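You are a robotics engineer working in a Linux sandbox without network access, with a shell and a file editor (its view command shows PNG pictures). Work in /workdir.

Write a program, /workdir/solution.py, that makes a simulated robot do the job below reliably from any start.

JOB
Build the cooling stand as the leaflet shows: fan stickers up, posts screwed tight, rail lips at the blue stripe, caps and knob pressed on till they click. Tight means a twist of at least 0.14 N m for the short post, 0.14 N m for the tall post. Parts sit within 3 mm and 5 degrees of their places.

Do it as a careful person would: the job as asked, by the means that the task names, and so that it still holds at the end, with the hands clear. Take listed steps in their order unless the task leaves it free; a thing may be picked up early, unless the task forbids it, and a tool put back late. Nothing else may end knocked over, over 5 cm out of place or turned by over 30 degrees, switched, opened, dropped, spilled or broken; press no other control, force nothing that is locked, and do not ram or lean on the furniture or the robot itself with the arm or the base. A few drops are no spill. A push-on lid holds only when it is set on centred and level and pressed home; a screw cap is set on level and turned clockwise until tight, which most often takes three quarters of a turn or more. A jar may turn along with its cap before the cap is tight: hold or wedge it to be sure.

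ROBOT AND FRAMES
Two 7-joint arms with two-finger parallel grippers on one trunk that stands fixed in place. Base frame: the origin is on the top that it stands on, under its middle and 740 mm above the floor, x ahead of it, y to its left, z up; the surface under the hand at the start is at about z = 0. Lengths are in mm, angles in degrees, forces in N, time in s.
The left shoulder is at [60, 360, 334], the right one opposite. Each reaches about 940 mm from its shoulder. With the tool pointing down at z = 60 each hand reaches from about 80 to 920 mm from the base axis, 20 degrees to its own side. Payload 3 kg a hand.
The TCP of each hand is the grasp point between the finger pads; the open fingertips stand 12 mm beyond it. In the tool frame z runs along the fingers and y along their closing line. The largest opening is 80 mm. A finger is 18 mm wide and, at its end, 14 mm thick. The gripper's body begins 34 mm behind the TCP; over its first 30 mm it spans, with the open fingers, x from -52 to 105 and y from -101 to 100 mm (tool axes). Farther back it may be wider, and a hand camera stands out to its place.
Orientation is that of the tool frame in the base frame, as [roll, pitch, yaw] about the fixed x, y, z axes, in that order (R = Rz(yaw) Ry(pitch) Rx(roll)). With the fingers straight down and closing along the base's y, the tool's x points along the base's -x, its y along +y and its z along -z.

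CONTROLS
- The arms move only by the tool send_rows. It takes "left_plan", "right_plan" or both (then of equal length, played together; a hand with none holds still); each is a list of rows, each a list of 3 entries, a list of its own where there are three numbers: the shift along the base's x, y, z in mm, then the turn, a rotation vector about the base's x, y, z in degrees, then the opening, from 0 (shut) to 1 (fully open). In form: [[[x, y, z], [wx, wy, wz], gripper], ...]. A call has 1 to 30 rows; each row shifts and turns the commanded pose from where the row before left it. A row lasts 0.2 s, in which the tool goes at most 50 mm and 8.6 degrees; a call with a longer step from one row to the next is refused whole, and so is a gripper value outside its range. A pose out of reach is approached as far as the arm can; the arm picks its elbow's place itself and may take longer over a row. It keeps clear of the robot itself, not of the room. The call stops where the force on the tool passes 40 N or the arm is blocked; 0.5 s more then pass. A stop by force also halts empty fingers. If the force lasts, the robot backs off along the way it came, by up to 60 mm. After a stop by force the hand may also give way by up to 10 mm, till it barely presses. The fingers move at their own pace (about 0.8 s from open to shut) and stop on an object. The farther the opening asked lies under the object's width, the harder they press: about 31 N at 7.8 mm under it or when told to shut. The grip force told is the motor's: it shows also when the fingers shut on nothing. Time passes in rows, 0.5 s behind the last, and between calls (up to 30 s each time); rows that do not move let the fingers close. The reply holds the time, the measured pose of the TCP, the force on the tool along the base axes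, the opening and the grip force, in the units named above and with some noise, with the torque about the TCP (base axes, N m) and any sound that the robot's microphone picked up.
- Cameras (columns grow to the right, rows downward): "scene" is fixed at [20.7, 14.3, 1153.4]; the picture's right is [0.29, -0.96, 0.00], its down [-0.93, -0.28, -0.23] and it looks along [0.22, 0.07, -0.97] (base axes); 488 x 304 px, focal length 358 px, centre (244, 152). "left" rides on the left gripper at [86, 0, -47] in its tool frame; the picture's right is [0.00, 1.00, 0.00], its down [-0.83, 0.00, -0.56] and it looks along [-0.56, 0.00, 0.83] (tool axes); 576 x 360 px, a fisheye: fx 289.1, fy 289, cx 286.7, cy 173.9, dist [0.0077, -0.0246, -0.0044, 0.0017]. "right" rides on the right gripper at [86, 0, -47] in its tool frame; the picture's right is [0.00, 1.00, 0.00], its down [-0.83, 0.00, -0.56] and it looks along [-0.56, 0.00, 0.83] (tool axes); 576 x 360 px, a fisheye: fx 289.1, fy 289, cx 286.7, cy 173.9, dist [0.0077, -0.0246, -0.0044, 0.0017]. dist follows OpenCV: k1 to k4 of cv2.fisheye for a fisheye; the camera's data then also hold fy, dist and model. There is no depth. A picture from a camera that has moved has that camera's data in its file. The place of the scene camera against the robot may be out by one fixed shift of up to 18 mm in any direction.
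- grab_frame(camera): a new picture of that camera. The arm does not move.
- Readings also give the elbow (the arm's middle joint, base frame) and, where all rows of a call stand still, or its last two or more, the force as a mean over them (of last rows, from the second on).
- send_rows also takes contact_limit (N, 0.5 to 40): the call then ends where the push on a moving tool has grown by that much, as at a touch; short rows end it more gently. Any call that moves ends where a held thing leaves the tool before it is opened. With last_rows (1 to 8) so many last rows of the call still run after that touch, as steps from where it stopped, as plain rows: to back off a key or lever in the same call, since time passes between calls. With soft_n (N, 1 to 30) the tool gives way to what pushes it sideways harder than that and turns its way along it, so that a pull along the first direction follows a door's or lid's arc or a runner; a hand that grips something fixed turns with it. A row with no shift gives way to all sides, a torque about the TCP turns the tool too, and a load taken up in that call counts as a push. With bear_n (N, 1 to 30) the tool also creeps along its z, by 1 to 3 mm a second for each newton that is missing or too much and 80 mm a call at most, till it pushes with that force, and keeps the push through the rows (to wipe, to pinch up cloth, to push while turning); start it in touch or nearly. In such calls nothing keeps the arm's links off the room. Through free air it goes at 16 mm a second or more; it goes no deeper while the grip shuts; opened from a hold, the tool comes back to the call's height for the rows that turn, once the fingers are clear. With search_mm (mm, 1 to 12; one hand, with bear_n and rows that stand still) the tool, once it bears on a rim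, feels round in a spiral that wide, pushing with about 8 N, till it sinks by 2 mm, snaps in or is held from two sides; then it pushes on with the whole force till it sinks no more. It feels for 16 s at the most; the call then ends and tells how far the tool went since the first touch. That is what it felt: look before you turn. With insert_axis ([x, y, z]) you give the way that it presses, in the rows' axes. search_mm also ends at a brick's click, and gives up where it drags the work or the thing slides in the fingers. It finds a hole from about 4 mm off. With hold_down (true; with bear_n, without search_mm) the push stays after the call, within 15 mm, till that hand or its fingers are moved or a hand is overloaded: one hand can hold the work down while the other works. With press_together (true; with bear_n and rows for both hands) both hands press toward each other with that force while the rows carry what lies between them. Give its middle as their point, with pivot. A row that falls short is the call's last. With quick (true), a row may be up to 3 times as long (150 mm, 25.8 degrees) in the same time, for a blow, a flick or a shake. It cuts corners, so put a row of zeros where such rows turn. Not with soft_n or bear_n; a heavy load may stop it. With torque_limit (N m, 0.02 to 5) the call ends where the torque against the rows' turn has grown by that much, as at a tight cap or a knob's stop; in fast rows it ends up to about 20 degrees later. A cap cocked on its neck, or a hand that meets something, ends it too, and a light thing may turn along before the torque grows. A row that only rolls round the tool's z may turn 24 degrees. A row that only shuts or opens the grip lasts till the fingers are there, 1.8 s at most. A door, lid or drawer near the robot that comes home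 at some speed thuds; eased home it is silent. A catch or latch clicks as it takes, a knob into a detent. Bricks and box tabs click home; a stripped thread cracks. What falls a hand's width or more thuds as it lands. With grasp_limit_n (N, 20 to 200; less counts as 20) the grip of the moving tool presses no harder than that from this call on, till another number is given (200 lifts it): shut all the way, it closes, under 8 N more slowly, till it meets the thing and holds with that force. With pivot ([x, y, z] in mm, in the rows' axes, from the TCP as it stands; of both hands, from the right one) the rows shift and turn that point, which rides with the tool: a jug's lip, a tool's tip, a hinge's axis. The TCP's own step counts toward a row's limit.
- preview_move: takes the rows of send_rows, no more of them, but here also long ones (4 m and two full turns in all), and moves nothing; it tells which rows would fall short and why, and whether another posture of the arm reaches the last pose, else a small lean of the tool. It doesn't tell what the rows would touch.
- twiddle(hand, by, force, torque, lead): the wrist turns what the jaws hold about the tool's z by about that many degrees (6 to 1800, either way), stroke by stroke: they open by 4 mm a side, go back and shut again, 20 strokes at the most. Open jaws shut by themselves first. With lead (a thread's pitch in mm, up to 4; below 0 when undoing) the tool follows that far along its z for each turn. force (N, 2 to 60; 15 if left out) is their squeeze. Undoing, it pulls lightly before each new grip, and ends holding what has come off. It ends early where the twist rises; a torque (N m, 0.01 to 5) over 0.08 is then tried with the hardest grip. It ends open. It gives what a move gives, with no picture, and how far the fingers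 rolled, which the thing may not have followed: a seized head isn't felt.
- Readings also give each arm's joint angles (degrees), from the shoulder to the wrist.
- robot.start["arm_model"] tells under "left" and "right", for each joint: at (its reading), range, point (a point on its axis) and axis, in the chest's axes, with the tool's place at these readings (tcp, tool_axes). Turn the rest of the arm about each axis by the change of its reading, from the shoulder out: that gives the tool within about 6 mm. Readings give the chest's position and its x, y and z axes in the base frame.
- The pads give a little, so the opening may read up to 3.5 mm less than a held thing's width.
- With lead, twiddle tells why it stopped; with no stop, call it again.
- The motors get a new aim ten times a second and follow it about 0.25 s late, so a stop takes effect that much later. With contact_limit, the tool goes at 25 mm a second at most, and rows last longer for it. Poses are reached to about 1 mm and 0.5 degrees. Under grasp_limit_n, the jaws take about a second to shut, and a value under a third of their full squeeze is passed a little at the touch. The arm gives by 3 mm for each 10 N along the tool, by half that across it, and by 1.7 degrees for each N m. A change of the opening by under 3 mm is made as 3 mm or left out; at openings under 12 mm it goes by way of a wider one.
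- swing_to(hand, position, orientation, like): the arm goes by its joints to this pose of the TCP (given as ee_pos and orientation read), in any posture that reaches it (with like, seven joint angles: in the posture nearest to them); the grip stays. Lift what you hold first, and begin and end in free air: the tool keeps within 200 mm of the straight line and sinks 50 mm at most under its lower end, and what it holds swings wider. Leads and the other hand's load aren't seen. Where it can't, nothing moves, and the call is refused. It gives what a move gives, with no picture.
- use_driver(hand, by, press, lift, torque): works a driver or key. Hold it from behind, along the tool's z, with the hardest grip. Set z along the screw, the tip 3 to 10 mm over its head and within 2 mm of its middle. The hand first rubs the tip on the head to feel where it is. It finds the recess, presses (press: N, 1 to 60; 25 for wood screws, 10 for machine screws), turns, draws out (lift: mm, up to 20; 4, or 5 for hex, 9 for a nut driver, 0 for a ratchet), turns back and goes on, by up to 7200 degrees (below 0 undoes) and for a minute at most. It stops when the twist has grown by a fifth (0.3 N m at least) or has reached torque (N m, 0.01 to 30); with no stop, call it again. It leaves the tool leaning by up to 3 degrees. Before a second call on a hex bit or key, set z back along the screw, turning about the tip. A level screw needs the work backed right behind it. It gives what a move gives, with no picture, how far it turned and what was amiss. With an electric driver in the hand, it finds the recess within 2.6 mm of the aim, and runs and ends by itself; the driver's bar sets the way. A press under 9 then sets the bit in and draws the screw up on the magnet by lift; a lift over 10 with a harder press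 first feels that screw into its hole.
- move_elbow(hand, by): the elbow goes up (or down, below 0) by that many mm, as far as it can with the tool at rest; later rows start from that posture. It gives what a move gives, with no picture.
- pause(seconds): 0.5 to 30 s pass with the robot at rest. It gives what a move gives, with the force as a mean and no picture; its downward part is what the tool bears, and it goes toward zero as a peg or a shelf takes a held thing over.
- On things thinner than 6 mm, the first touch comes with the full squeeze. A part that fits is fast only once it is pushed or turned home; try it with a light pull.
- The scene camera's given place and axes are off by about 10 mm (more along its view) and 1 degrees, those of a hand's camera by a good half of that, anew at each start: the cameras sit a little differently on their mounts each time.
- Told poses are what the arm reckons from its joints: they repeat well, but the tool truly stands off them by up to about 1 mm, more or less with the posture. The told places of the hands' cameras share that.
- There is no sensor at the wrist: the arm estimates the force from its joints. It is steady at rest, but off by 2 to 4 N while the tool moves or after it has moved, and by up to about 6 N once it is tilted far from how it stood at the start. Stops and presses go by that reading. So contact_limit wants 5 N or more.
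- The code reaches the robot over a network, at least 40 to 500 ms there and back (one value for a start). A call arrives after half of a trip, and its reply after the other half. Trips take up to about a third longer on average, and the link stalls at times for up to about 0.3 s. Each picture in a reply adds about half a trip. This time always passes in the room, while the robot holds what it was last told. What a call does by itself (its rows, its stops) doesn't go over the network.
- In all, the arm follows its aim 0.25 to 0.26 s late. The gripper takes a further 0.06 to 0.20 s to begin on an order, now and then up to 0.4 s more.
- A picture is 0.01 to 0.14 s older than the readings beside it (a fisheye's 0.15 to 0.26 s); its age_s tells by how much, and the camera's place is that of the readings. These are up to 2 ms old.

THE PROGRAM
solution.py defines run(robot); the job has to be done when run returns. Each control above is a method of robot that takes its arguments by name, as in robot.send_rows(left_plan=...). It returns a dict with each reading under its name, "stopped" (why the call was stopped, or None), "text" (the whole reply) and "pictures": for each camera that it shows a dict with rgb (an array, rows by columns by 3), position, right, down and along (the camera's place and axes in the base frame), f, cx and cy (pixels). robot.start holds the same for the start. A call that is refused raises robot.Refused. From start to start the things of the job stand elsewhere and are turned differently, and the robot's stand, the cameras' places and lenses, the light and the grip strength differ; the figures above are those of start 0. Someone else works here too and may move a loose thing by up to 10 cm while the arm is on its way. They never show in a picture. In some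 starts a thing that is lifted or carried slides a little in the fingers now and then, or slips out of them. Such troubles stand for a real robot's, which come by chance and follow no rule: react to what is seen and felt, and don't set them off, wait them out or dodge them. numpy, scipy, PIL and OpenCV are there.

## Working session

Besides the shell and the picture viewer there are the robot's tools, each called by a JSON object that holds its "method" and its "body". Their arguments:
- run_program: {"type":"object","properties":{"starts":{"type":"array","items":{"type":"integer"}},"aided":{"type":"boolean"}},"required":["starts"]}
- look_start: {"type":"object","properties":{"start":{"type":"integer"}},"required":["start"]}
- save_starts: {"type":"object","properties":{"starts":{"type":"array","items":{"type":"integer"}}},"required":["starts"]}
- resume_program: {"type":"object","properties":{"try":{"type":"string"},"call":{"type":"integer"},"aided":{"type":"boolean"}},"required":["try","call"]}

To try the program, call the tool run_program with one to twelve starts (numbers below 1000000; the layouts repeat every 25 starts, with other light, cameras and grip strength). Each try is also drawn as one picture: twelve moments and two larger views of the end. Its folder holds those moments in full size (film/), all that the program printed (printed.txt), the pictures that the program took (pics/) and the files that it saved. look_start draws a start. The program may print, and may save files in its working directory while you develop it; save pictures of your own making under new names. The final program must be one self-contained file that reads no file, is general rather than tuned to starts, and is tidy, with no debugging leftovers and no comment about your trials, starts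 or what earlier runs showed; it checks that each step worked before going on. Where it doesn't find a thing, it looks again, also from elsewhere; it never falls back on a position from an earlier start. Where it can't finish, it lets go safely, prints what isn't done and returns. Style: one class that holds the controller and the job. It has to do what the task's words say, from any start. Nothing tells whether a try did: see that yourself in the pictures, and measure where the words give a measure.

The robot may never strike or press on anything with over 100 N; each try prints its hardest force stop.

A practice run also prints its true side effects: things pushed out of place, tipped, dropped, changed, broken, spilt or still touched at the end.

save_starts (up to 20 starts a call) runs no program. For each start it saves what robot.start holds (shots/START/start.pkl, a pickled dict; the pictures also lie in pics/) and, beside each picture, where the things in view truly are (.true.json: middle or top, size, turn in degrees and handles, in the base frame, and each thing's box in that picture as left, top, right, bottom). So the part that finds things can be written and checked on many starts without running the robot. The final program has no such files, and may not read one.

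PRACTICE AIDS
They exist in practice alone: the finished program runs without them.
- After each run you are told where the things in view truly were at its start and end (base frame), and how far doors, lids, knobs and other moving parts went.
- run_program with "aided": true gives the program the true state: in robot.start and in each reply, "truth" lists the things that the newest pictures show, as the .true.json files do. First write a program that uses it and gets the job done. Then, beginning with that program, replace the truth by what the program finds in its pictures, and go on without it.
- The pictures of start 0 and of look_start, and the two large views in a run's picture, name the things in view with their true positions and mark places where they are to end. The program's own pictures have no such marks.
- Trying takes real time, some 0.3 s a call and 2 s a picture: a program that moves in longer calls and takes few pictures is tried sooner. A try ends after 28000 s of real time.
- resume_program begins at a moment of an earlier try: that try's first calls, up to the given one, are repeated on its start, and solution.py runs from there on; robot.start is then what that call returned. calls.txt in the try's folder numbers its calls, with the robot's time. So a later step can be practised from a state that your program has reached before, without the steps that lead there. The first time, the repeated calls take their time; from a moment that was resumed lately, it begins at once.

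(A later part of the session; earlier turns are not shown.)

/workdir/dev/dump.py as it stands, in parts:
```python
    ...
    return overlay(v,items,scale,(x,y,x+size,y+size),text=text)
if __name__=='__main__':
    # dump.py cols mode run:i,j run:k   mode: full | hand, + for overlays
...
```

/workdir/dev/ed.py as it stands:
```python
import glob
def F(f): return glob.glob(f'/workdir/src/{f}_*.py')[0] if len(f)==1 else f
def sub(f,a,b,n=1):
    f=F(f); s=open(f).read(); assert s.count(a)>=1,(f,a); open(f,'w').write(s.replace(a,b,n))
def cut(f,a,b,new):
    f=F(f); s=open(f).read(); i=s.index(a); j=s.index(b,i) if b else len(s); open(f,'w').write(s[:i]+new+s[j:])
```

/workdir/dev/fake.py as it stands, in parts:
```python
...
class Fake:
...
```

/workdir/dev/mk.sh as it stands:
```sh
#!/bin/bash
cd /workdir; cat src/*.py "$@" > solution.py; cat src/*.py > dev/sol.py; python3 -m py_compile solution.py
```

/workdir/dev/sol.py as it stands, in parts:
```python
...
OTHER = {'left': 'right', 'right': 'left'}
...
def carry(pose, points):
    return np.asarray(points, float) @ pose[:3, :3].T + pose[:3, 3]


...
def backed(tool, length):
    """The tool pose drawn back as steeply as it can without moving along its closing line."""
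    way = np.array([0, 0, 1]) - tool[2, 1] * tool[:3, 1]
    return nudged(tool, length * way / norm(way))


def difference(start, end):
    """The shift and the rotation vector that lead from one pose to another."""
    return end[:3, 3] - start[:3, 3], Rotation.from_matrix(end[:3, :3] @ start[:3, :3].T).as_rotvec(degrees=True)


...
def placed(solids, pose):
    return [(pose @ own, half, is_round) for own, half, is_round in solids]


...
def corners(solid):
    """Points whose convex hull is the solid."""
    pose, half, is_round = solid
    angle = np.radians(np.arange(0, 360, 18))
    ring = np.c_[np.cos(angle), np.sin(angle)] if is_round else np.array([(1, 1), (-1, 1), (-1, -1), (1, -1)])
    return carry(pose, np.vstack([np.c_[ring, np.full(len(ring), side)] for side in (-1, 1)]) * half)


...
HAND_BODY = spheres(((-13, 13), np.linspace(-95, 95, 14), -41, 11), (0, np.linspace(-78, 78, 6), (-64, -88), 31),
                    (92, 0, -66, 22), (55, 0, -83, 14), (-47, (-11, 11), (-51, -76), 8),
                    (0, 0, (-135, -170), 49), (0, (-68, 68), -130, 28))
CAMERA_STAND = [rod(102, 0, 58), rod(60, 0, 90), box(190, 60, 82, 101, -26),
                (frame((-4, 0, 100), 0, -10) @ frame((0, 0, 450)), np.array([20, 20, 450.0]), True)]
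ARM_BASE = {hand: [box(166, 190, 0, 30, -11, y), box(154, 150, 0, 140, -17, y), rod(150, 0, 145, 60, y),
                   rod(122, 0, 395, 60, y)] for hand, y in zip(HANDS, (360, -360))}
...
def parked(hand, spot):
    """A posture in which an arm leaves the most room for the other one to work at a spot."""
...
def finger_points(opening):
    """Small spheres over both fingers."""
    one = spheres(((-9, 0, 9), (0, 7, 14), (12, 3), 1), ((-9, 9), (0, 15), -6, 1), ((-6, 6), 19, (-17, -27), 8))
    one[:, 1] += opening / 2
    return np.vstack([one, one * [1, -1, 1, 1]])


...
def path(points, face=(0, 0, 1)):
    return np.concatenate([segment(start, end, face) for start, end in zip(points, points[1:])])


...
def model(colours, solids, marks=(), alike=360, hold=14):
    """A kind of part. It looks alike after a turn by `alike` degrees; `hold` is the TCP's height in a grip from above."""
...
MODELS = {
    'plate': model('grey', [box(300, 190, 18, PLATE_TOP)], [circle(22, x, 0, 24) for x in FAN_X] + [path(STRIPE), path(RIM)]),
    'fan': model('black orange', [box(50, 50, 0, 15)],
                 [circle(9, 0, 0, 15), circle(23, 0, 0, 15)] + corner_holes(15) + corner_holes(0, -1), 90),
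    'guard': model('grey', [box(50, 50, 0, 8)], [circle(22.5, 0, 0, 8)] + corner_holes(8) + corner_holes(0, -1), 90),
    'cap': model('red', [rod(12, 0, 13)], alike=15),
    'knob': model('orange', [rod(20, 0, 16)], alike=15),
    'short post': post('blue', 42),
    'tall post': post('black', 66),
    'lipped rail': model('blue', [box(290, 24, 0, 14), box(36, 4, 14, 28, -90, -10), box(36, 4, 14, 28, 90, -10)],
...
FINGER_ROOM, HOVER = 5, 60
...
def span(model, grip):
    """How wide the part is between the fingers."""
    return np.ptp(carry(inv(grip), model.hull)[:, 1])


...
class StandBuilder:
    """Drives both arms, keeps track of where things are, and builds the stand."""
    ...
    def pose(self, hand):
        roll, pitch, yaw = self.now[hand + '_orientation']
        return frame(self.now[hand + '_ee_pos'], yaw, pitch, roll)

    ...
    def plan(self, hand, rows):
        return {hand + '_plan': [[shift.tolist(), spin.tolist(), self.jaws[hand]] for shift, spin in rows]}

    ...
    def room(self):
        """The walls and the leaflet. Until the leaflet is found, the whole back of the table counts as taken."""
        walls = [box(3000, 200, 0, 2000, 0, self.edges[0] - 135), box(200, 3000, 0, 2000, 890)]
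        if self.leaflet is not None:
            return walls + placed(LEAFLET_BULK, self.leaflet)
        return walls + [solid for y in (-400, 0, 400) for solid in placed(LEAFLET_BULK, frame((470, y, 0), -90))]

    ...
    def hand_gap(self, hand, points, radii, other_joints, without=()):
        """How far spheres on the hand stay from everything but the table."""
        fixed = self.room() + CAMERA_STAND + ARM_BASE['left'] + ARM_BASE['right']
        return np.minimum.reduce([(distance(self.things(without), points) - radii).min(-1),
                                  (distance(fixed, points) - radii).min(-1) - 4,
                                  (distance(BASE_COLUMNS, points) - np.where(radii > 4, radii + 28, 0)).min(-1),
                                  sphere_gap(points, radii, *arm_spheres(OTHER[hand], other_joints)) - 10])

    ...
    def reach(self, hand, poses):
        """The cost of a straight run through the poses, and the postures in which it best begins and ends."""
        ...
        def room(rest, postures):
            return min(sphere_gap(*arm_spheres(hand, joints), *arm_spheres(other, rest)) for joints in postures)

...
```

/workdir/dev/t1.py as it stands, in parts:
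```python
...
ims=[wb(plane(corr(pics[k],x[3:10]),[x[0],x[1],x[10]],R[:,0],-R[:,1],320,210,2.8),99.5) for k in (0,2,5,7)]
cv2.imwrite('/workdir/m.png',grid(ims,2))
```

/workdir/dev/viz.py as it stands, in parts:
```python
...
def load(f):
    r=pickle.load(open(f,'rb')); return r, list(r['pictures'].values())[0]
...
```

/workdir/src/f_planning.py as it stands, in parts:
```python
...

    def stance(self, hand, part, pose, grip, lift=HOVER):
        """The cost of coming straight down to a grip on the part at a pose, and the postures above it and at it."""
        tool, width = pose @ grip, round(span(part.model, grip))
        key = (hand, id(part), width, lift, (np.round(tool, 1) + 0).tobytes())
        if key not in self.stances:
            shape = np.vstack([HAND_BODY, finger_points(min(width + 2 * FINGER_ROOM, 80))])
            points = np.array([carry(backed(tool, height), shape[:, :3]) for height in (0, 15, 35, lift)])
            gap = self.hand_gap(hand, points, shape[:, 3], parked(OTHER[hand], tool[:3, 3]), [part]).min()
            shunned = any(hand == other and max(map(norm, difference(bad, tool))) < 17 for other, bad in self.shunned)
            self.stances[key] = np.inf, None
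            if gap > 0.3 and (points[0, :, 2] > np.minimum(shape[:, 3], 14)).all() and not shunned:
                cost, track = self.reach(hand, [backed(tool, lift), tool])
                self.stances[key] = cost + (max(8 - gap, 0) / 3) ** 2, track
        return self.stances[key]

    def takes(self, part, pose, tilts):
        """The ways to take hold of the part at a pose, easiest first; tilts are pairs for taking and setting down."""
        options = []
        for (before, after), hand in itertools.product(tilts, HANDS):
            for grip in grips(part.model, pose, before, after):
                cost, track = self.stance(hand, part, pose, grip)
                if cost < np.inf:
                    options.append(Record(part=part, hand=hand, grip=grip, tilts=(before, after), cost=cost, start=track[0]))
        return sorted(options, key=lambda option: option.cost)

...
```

```bash
cd /workdir && cat dev/t16.py dev/plan.py dev/fake.py; ls dev | tr '\n' ' '; nproc; free -g
```

```text
from plan import *
for n in map(int,sys.argv[1:]) if len(sys.argv)>1 else range(25):
    b=builder(n); out=[]; t0=time.time()
    for seat in b.seats:
        c=[p for p in b.parts if p.kind==seat.kind and not p.seated]
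        if not c: 
            b.parts.append(Record(kind=seat.kind,model=MODELS[seat.kind],pose=b.plate@seat.pose,seated=True)); out.append('-'); continue
        p=c[0]; o=seat.kind[0]+':'
        try:
          for k in range(6):
            m=b.next_move(seat); p=m.part; T=p.pose@m.grip; t=tilt_of(T)
            o+=('' if p.kind==seat.kind else f'[{p.kind}]')+f'{m.hand[0]}{m.cost:.0f}'+(f'/{t:.0f}' if abs(t)>1 else '')
            # routes
            h=m.hand; tr=b.stance(h,p,p.pose,m.grip)[1]; b.grip(h,span(p.model,m.grip)+10); b.travel(h,tr,m.track)
            p.grasp=inv(m.grip); p.width=0; b.held[h]=p; q0=b.joints(OTHER[h]); zs=[]; sw=b.robot.swing_to
            def rec(hand,position,orientation,like):
                if hand==h: zs.append(arm_frames(h,np.linspace(b.joints(h),like,7))[-1][0][:,2].max())
                return sw(hand,position,orientation,like)
            b.robot.swing_to=rec
            try:
                tool=b.plate@m.end@m.grip if m.rest is None else release_pose(m.rest,m.grip)@m.grip
                b.travel(h,b.reach(h,[backed(tool,seat.lift if m.rest is None else 60),tool])[1])
            finally: b.robot.swing_to=sw; b.held[h]=None
            o+=(f'^{max(zs):.0f}' if max(zs)>150 else '')+('P' if norm(q0-b.joints(OTHER[h]))>1 else '')
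            if m.rest is None: break
            p.pose=settled(p.model,m.rest); o+='>'
        except Trouble as e: o+=f'!!{e} {p.pose[:2,3].round()}'; b.parts+=[q for q in c if not any(q is r for r in b.parts)]
        p.pose=b.plate@seat.pose; p.seated=True; out.append(o)
    print(n,f'{time.time()-t0:.0f}s',' '.join(out),flush=True)
from fake import *
NAMES={'small fan':'fan','fan guard':'guard','pin cap':'cap','speed knob':'knob'}
L=pickle.load(open('/workdir/dev/layouts.pkl','rb'))
def builder(n):
    b=StandBuilder(Fake(pickle.load(open(f'/workdir/shots/{n}/start.pkl','rb')))); b.stances={}; b.edges=(-580,580) if min(t["centre"][1] for t in L[n])>-540 else (-780,580)
    for t in L[n]:
        k=NAMES.get(t['name'],t['name'])
        if k=='leaflet': b.leaflet=frame(t['centre'][:2]+[0],t['yaw'])@frame((0,-96,0))
        elif k=='cooler plate': b.plate=frame(t['centre'][:2]+[0],t['yaw'])
        elif k in MODELS:
            P=frame(t['centre'][:2]+[t['foot_top_z'][0]+.3],t['yaw'])
            if t['tilt']==90: P=frame(t['centre'][:2]+[12.8],t['yaw'],90)@frame((0,0,-t['size'][2]/2))
            b.parts.append(Record(kind=k,model=MODELS[k],pose=P,grasp=None,seated=False))
    if b.leaflet is None: b.leaflet=frame((650,60,0),-90)
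    return b
import sys,time; sys.path.insert(0,'/workdir/dev')
import numpy as np, pickle
from sol import *
np.set_printoptions(suppress=True,precision=2,linewidth=170)
class Fake:
    class Refused(Exception): pass
    def __init__(s,start): s.start=start; s.st=dict(start,text='',stopped=None); s.n=0; s.lim=np.array(start['arm_model']['right']['range'])
    def setq(s,h,q):
        P=tool_pose(h,q); s.st=dict(s.st); s.st[h+'_joint angles']=list(q); s.st[h+'_ee_pos']=P[:3,3].tolist(); s.st[h+'_orientation']=Rotation.from_matrix(P[:3,:3]).as_euler('xyz',degrees=True).tolist()
    def swing_to(s,hand,position,orientation,like): s.setq(hand,np.array(like)); s.n+=1; return s.st
    def send_rows(s,**k):
        for h in HANDS:
            if h+'_plan' in k:
                q=np.array(s.st[h+'_joint angles']); P=tool_pose(h,q)
                for d,w,g in k[h+'_plan']:
                    P=nudged(P,d,w)
                    if np.any(d) or np.any(w):
                        Q=postures(h,P,s.lim+[-3,3],1.); q=Q[norm(Q-q,axis=1).argmin()]
                s.setq(h,q); s.st[h+'_gripper_width']=g*80
        return s.st
    def grab_frame(s,camera): return {}
base.py cal.pkl data.py dbg.py dump.py ed.py exp_collect.py exp_common.py exp_drop.py exp_fan.py exp_post.py exp_post2.py exp_probe.py exp_stand.py exp_survey.py fake.py fit0.py kin.py layouts.pkl layouts.py layouts2.pkl layouts2.py lg.py mk.sh old_c.py old_f.py plan.py show.py sk.py sol.py src_v1 swings.pkl t1.py t10.py t11.py t12.py t13.py t14.py t15.py t16.py t17.py t18.py t19.py t2.py t20.py t21.py t22.py t23.py t24.py t25.py t26.py t27.py t28.py t29.py t3.py t30.py t31.py t32.py t33.py t34.py t35.py t36.py t37.py t38.py t39.py t4.py t40.py t41.py t5.py t6.py t7.py t8.py t9.py tq.py v1.py viz.py x_lr.pkl x_r.pkl 2
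               total        used        free      shared  buff/cache   available
Mem:               3           0           3           0           0           3
Swap:              0           0           0
```

```bash
cd /workdir && bash dev/mk.sh dev/dbg.py && cp dev/plan.py dev/plan1.py && cat > dev/plan.py <<'E'
from fake import *
L=pickle.load(open('/workdir/dev/layouts2.pkl','rb'))
def builder(n):
    d=L[n]; b=StandBuilder(Fake(d['start'])); b.robot.preview_move=lambda **k: dict(text='')
    b.plate,b.leaflet,b.edges,b.clutter=d['plate'],d['leaflet'],d['edges'],list(d['clutter'])
    b.parts=[Record(kind=k,model=MODELS[k],pose=P.copy(),seated=False) for k,P,_ in d['parts']]
    return b
E
cd dev && export OMP_NUM_THREADS=1 OPENBLAS_NUM_THREADS=1 && (timeout 560 python3 t16.py $(seq 0 2 24) > /tmp/a.txt 2>&1 & timeout 560 python3 t16.py $(seq 1 2 23) > /tmp/b.txt 2>&1; wait); sort -n /tmp/a.txt /tmp/b.txt
```

```text
0 23s f:r9 f:l19 f:l20 g:r4 g:l15^169 g:l16 c:r10 c:r11 c:r14 c:r14 c:r17 c:r15 k:r6 s:l5/50>r2 s:r4/50>r11/-15 t:r5/-32>r1 t:r9/-32>r14^158 l:l17^218 p:r2
1 23s f:r10 f:l35 f:r3/-30>r7 g:r3 g:r6 g:l12 c:l7 c:l7 c:l12 c:l8 c:r14 c:l4/-32>l10 k:r7 s:l2 s:r10/50>r6 t:l5/-32>l1 t:r25>l5/-32>l5^150 l:l6 p:l3/15>l3
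2 25s f:l26 f:l24 f:l24 g:l19 g:l17 g:l11 c:r9^208 c:r7 c:r9 c:r8 c:r8 c:l11 k:r4 s:r1>l9/-32>r11/-15 s:r6/50>r2 t:l4/-32>r6^230 t:r8/-32>l3^154 l:l17^323 p:!!the plain rail cannot be taken [520. -39.]
3 30s f:r8 f:r8 f:l16 g:r3 g:r4 g:l9 c:l13 c:l9 c:l11/-30>l7 c:l6/-30>l7 c:l9/-30>l7 c:!!the cap cannot be taken [ 141. -440.] k:l4 s:l5/50>r9 s:l1>r8/-32>l2 t:r5/-32>r7 t:r15>l4/-32>l1 l:l4^158 p:r2
4 26s f:r16 f:l31 f:l17 g:r4 g:l15^161 g:l9 c:r14 c:r7 c:r10 c:l15 c:l15^173 c:r4/-15>l8 k:r5 s:l7/-32>r11/-15 s:l5/-32>l4 t:l3/-32>r4 t:l3/-32>l1 l:l6/30^187>r5^156 p:r2
5 25s f:r7 f:r9/-15>l8 f:l3/55>l21 g:r3 g:r7 g:l12 c:l7 c:l7 c:l9 c:l9 c:l16 c:l4/-30>l9 k:r8 s:r7/50>r2 s:l1>l4/50>r4 t:l3 t:r6/-32>l2 l:l10 p:r3
6 26s f:l17 f:r2/-15>r7 f:l6/55>l7 g:r3 g:r6 g:l9 c:r14 c:r9 c:l9 c:l8 c:l10 c:l5/55>l7 k:l5 s:l4>l14/-32>r3 s:l5/-32>l2 t:l4/-32>l5^157 t:r16/-32>l1 l:l7^154 p:r10/30^187>l2
7 30s f:l20 f:l27 f:l2/55>l19 g:r4 g:l11 g:l8 c:r7 c:r12 c:r14 c:l10 c:r4/-15>l10 c:!!the cap cannot be taken [ 163. -344.] k:l4 s:r6/-32>r6 s:l1>l5/50>l2 t:l6/-32>r5 t:l4>l5/-32>l1 l:l12^252 p:r2
8 25s f:r7 f:r13 f:r1/-30>r10 g:r6 g:r11 g:l13 c:l7 c:l7 c:l8 c:l7 c:l8 c:r9/55>l7 k:l7/15 s:l3 s:l9>r12/-32>r7/15 t:r10>r5/-32>l1 t:r5/-32>r33^205 l:!!the lipped rail cannot be taken [421. 318.] p:r7
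9 21s f:r7 f:r8 f:l16 g:r10 g:r9 g:l9 c:l8 c:r9 c:l8 c:l9 c:l8 c:l6/-15>l7 k:l5 s:l3 s:r10/50>l1 t:l4/-32>r10^151 t:l3/-32>l2^177 l:l8^254 p:r2^253
10 20s f:r7 f:l16 f:r4/-30>r7 g:r4 g:r4 g:l9 c:l12 c:l12 c:l8 c:l9 c:l9 c:l4/-30>l7 k:r9 s:l14 s:l2 t:l7>l11/-32>r9^163 t:r9/-32>l2 l:l5 p:!!the plain rail cannot be taken [ 401. -267.]
11 26s f:r10 f:l16/-15^197>l7 f:r2/-30>l14 g:l3 g:l5 g:l8 c:l9 c:r13 c:r19 c:r22 c:r15 c:!!the cap cannot be taken [ 151. -301.] k:l8 s:l4 s:r5/-32>l11 t:r9>r5/-32>r12^171 t:r7/-32>r8 l:l2 p:r4
12 29s f:l17 f:r4/-15>r7 f:l13/-15>l28 g:r4 g:l16^155 g:l18 c:r7 c:r10 c:r14 c:r14 c:r14 c:l6/-32>r11 k:r7 s:r4/50>r4 s:r4/50>r12/-30 t:r5/-32>l2 t:l3>r5/-32>r13^155 l:l19 p:r2^184
13 22s f:r7 f:r12 f:l17 g:r3 g:r6 g:l9 c:r11 c:l9 c:l9 c:l7 c:r20 c:l12/-30^187>l6 k:l4 s:l13^180 s:l5/-32>l2 t:r9/-32>l4^151 t:l3/-32>r5 l:l6 p:r2^184
14 23s f:l21 f:l18 f:l13/45>l19 g:l10 g:l13 g:r9/-15>r4 c:l8 c:r9 c:l11 c:l15 c:l16 c:r16 k:r5 s:l5/-32>l1 s:l8/-32>r4 t:r11/-32>r3 t:l4/-32>r15^189 l:l5 p:r3
15 23s f:r17 f:l7 f:r4/-30>r9 g:l5 g:l7 g:r6 c:l7 c:l7 c:l8 c:r16 c:r18 c:l7/-15>l6 k:l5 s:l1>r6/-32>l3 s:r7/-32>l1 t:r8/-32>l8^154 t:r8/-32>l2 l:l4 p:!!the plain rail cannot be taken [ 455. -348.]
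16 27s f:r8 f:r15 f:r5/-15>l7 g:r3 g:r7 g:l9 c:l11 c:l8 c:l8 c:r14 c:r17 c:l6/-15>l6 k:l5 s:r3 s:l7/-32>l4^167 t:r7>r4/-32>r3 t:r5/-32>l1 l:l7^205 p:r5
17 22s f:r15 f:r8 f:r5/-30>r7 g:l6 g:r4 g:r5 c:l8 c:l10 c:l9 c:r14 c:r18 c:l7/-30>l7 k:l6 s:l3 s:l10/-32>l1 t:r5/-32>r15^213 t:r18>l5/-32>l3^152 l:l5 p:r3
18 18s f:r7 f:r8 f:l17 g:r3 g:r4 g:l9 c:l10 c:l9 c:l12 c:l8 c:r14 c:r11 k:l5 s:r10/-32^205>r6 s:l1>l15/-32>l2 t:l4^155 t:l6/-32>l1 l:l3 p:r3
19 20s f:r8 f:l19 f:l24 g:r4 g:r5 g:l9 c:l15 c:r8 c:l11 c:l11 c:l12 c:!!the cap cannot be taken [  99. -258.] k:r5 s:r6/15 s:l5/-32>l1 t:r11/-32^188>r11^164 t:l3/-32>l2 l:l4^158 p:r3
20 25s f:r9 f:r9 f:r2/55>r7 g:r6 g:r5 g:r8 c:l7 c:l7 c:l7 c:l8 c:r15/-15>l6 c:!!the cap cannot be taken [ 172. -363.] k:l4 s:l2 s:l3>l11/-32>l2 t:l4>r8/-32>l5^152 t:r9>r8/-32>r9^154 l:l5 p:r6^176
21 24s f:r10 f:r9 f:r8/45>r7 g:l5 g:r5 g:r5 c:l7 c:l8 c:l8 c:l9 c:r19 c:r5/55>l7 k:l5 s:l2>r8/-32>l1 s:r10>r5/50>l1 t:r10/-32>l5^154 t:r5/-32>r7^154 l:l5 p:r2
22 23s f:r8 f:l16 f:r10/-15>r7 g:r3 g:l11 g:l10 c:r11 c:l11 c:l12 c:l8 c:l9 c:l5/-30>l7 k:l4 s:r27/-32>r5 s:r5/50>l2 t:r6/-32>l4 t:l4/-32>l1 l:l9^159 p:r3
23 27s f:r7 f:r2/-30>r8 f:l14/-15>r10 g:r7 g:l15^160 g:l16 c:r7 c:l10 c:r9 c:l23 c:l19^254 c:!!the cap cannot be taken [ 81. -26.] k:r8 s:r2 s:l4/-32>r7/-15 t:l9/-32>l1 t:l8/-32>r10 l:l7/-15>l13 p:r2^184
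24 27s f:r8 f:l22 f:[guard]r2>r10/-32>r7 g:r3 g:l13 g:l8 c:r9 c:r9 c:r13 c:l11 c:l11 c:!!the cap cannot be taken [ 161. -322.] k:l5 s:r7/-32>r6 s:l4/-32>l2 t:l2>l9/-32>r4 t:l3/-32>l1 l:l12^255 p:!!the plain rail cannot be taken [ 475. -213.]
```

```bash
cd /workdir && cat > dev/top.py <<'E'
from plan import *
COL={'fan':(0,120,255),'guard':(150,150,150),'cap':(0,0,255),'knob':(0,160,255),'short post':(255,80,0),'tall post':(0,0,0),'lipped rail':(255,80,0),'plain rail':(0,0,0)}
def px(p,s=.5): return np.int32(np.c_[(620-p[:,1])*s,(800-p[:,0])*s])
def draw(b,extra=(),s=.5):
    im=np.full((int(900*s),int(1420*s),3),255,np.uint8)
    def poly(sol,c,t=-1):
        for x in sol:
            h=cv2.convexHull(px(corners(x),s)); cv2.fillConvexPoly(im,h,c) if t<0 else cv2.polylines(im,[h],True,c,t)
    poly(b.room(),(200,220,200),1); poly(CAMERA_STAND+ARM_BASE['left']+ARM_BASE['right'],(180,180,180),1); poly(placed(MODELS['plate'].solids,b.plate),(210,210,210)); poly(b.clutter,(0,200,200))
    if b.leaflet is not None: cv2.polylines(im,[px(carry(b.leaflet,[(-210,0,0),(210,0,0)]),s)],False,(0,150,0),2)
    for p in b.parts: poly(placed(p.model.solids,p.pose),COL[p.kind])
    for sol,c in extra: poly(sol,c,1)
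    return im
def sheet(ims,cols,name='/workdir/m.png'):
    ims=ims+[np.zeros_like(ims[0])]*(-len(ims)%cols); cv2.imwrite(name,np.vstack([np.hstack(ims[i:i+cols]) for i in range(0,len(ims),cols)]))
if __name__=='__main__':
    ims=[]
    for n in map(int,sys.argv[1:]):
        im=draw(builder(n),s=.42); cv2.putText(im,str(n),(5,25),0,.8,(0,0,0),2); ims.append(im)
    sheet(ims,3)
E
cd dev && python3 top.py 2 8 10 15 24 3 7 11 19 20 23 21
```

```text
(no output)
```

View /workdir/m.png

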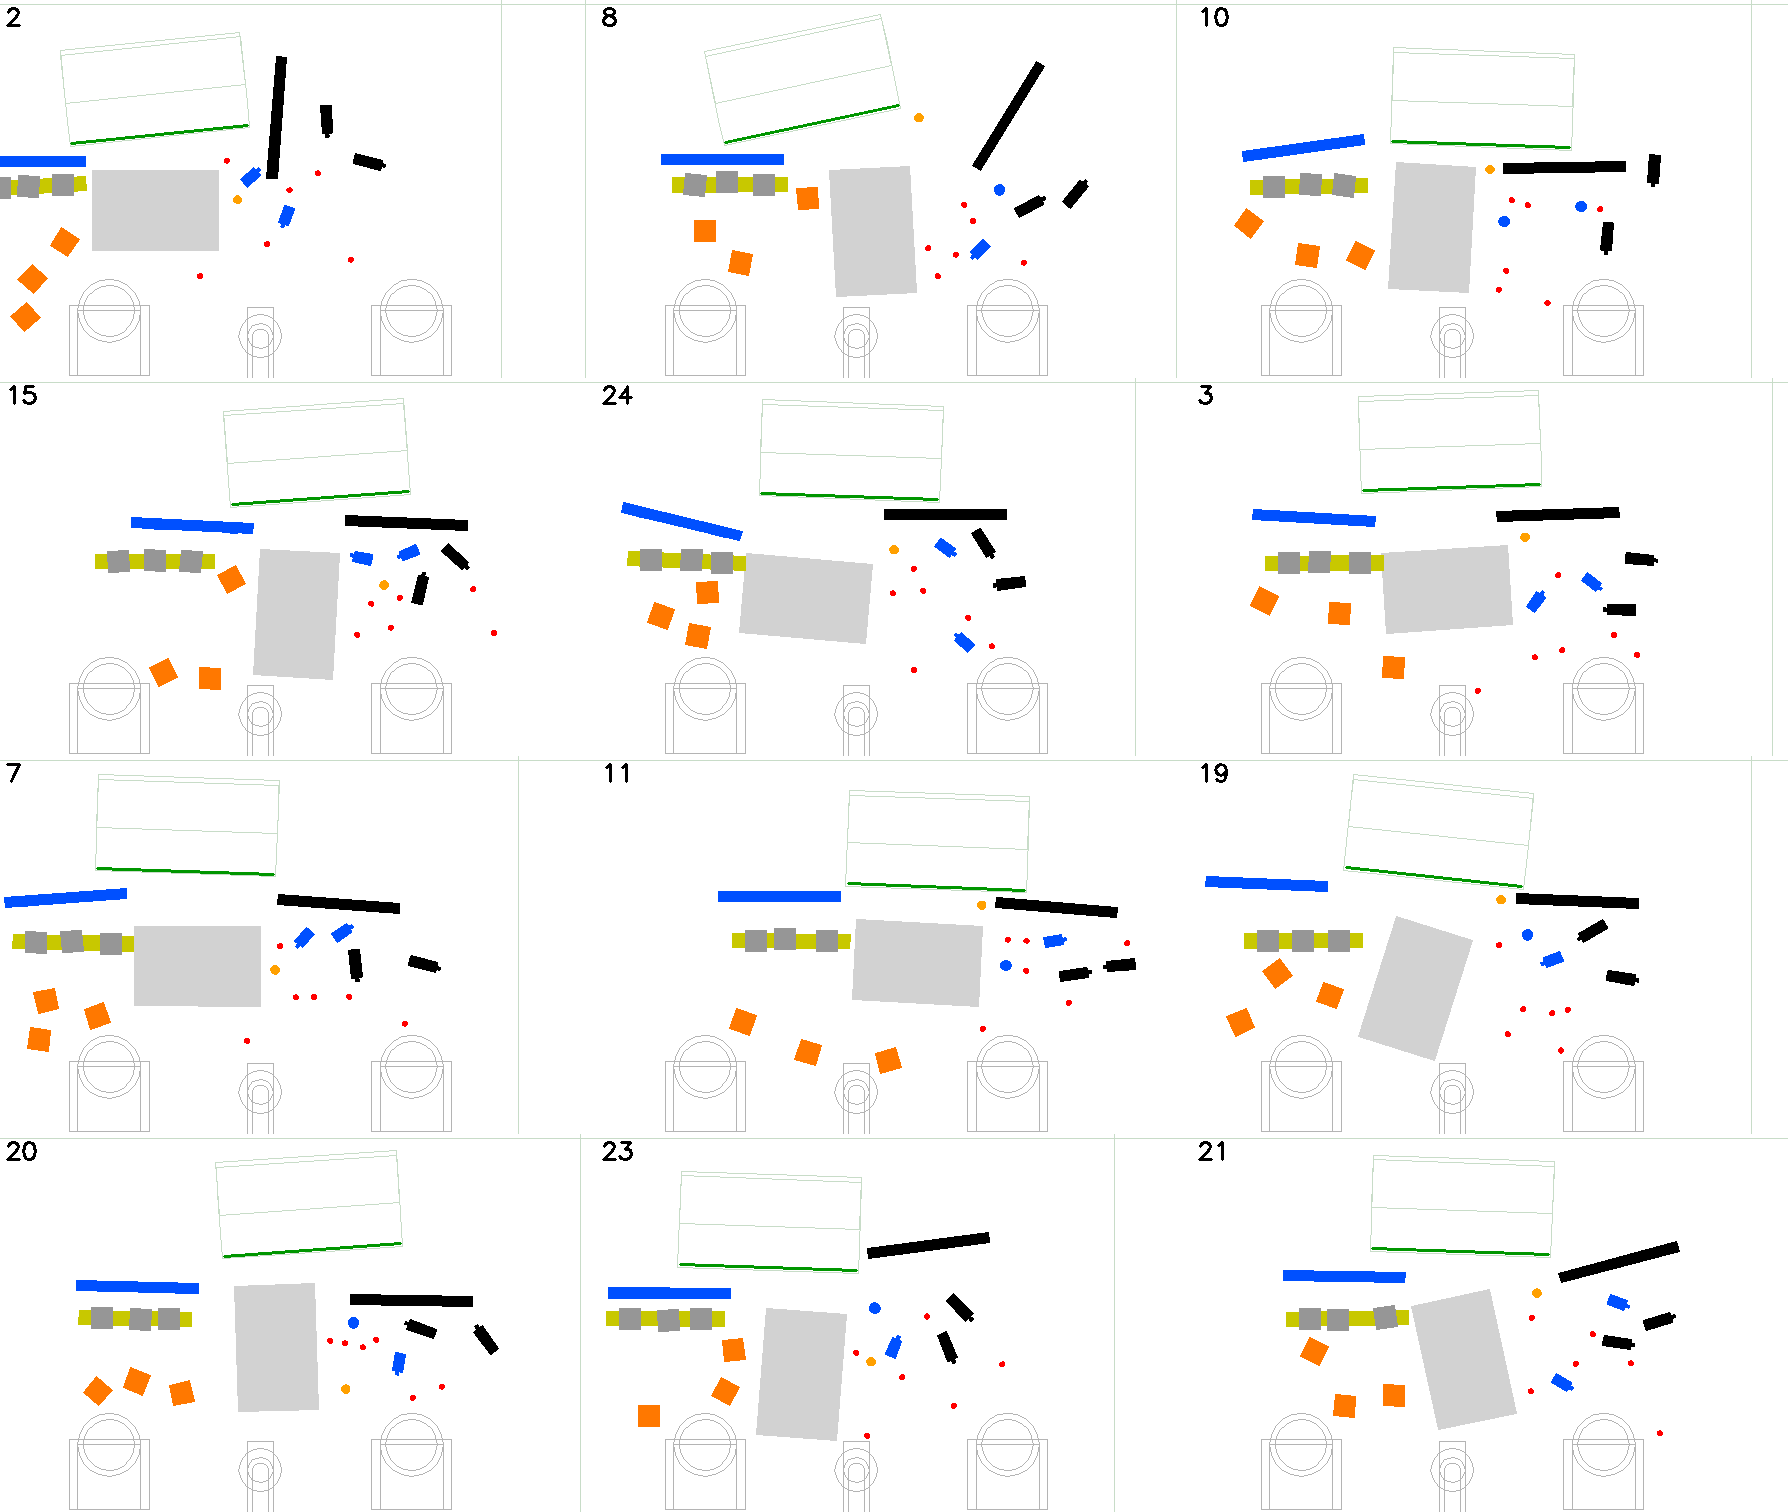

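```bash
cd /workdir
cat > /tmp/e.py <<'E'
import sys; sys.path.insert(0,'/workdir/dev')
from ed import *
# stance split
cut('e','    def stance(self','    def takes(self','''    def room_for(self, hand, tool, opening, without, lift=HOVER):
        """The cost of coming straight down to a tool pose, and the postures above it and at it."""
        key = (hand, opening, tuple(map(id, without)), lift, (np.round(tool, 1) + 0).tobytes())
        if key not in self.stances:
            shape = np.vstack([HAND_BODY, finger_points(opening)])
            points = np.array([carry(backed(tool, height), shape[:, :3]) for height in (0, 15, 35, lift)])
            gap = self.hand_gap(hand, points, shape[:, 3], parked(OTHER[hand], tool[:3, 3]), without).min()
            shunned = any(hand == other and max(map(norm, difference(bad, tool))) < 17 for other, bad in self.shunned)
            self.stances[key] = np.inf, None
            if gap > 0.3 and (points[0, :, 2] > np.minimum(shape[:, 3], 14)).all() and not shunned:
                cost, track = self.reach(hand, [backed(tool, lift), tool])
                self.stances[key] = cost + (max(8 - gap, 0) / 3) ** 2, track
        return self.stances[key]

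    def stance(self, hand, part, pose, grip, lift=HOVER):
        """The same for a grip on the part at a pose."""
        return self.room_for(hand, pose @ grip, min(round(span(part.model, grip)) + 2 * FINGER_ROOM, 80), [part], lift)

''') if 'def stance(self' in open(F('e')).read() else None
E
grep -n "def stance" src/*.py; tail -5 src/e_seeing.py; head -5 src/f_planning.py
```

```text
src/f_planning.py:4:    def stance(self, hand, part, pose, grip, lift=HOVER):
        return views

    def seek(self, lost):
        """Looks closely for a part round the spot where it was last seen."""
        self.find_parts(self.look_round(lost.spot))

    # ------------------------------------------------------------------------------------------ choosing moves

    def stance(self, hand, part, pose, grip, lift=HOVER):
        """The cost of coming straight down to a grip on the part at a pose, and the postures above it and at it."""
```

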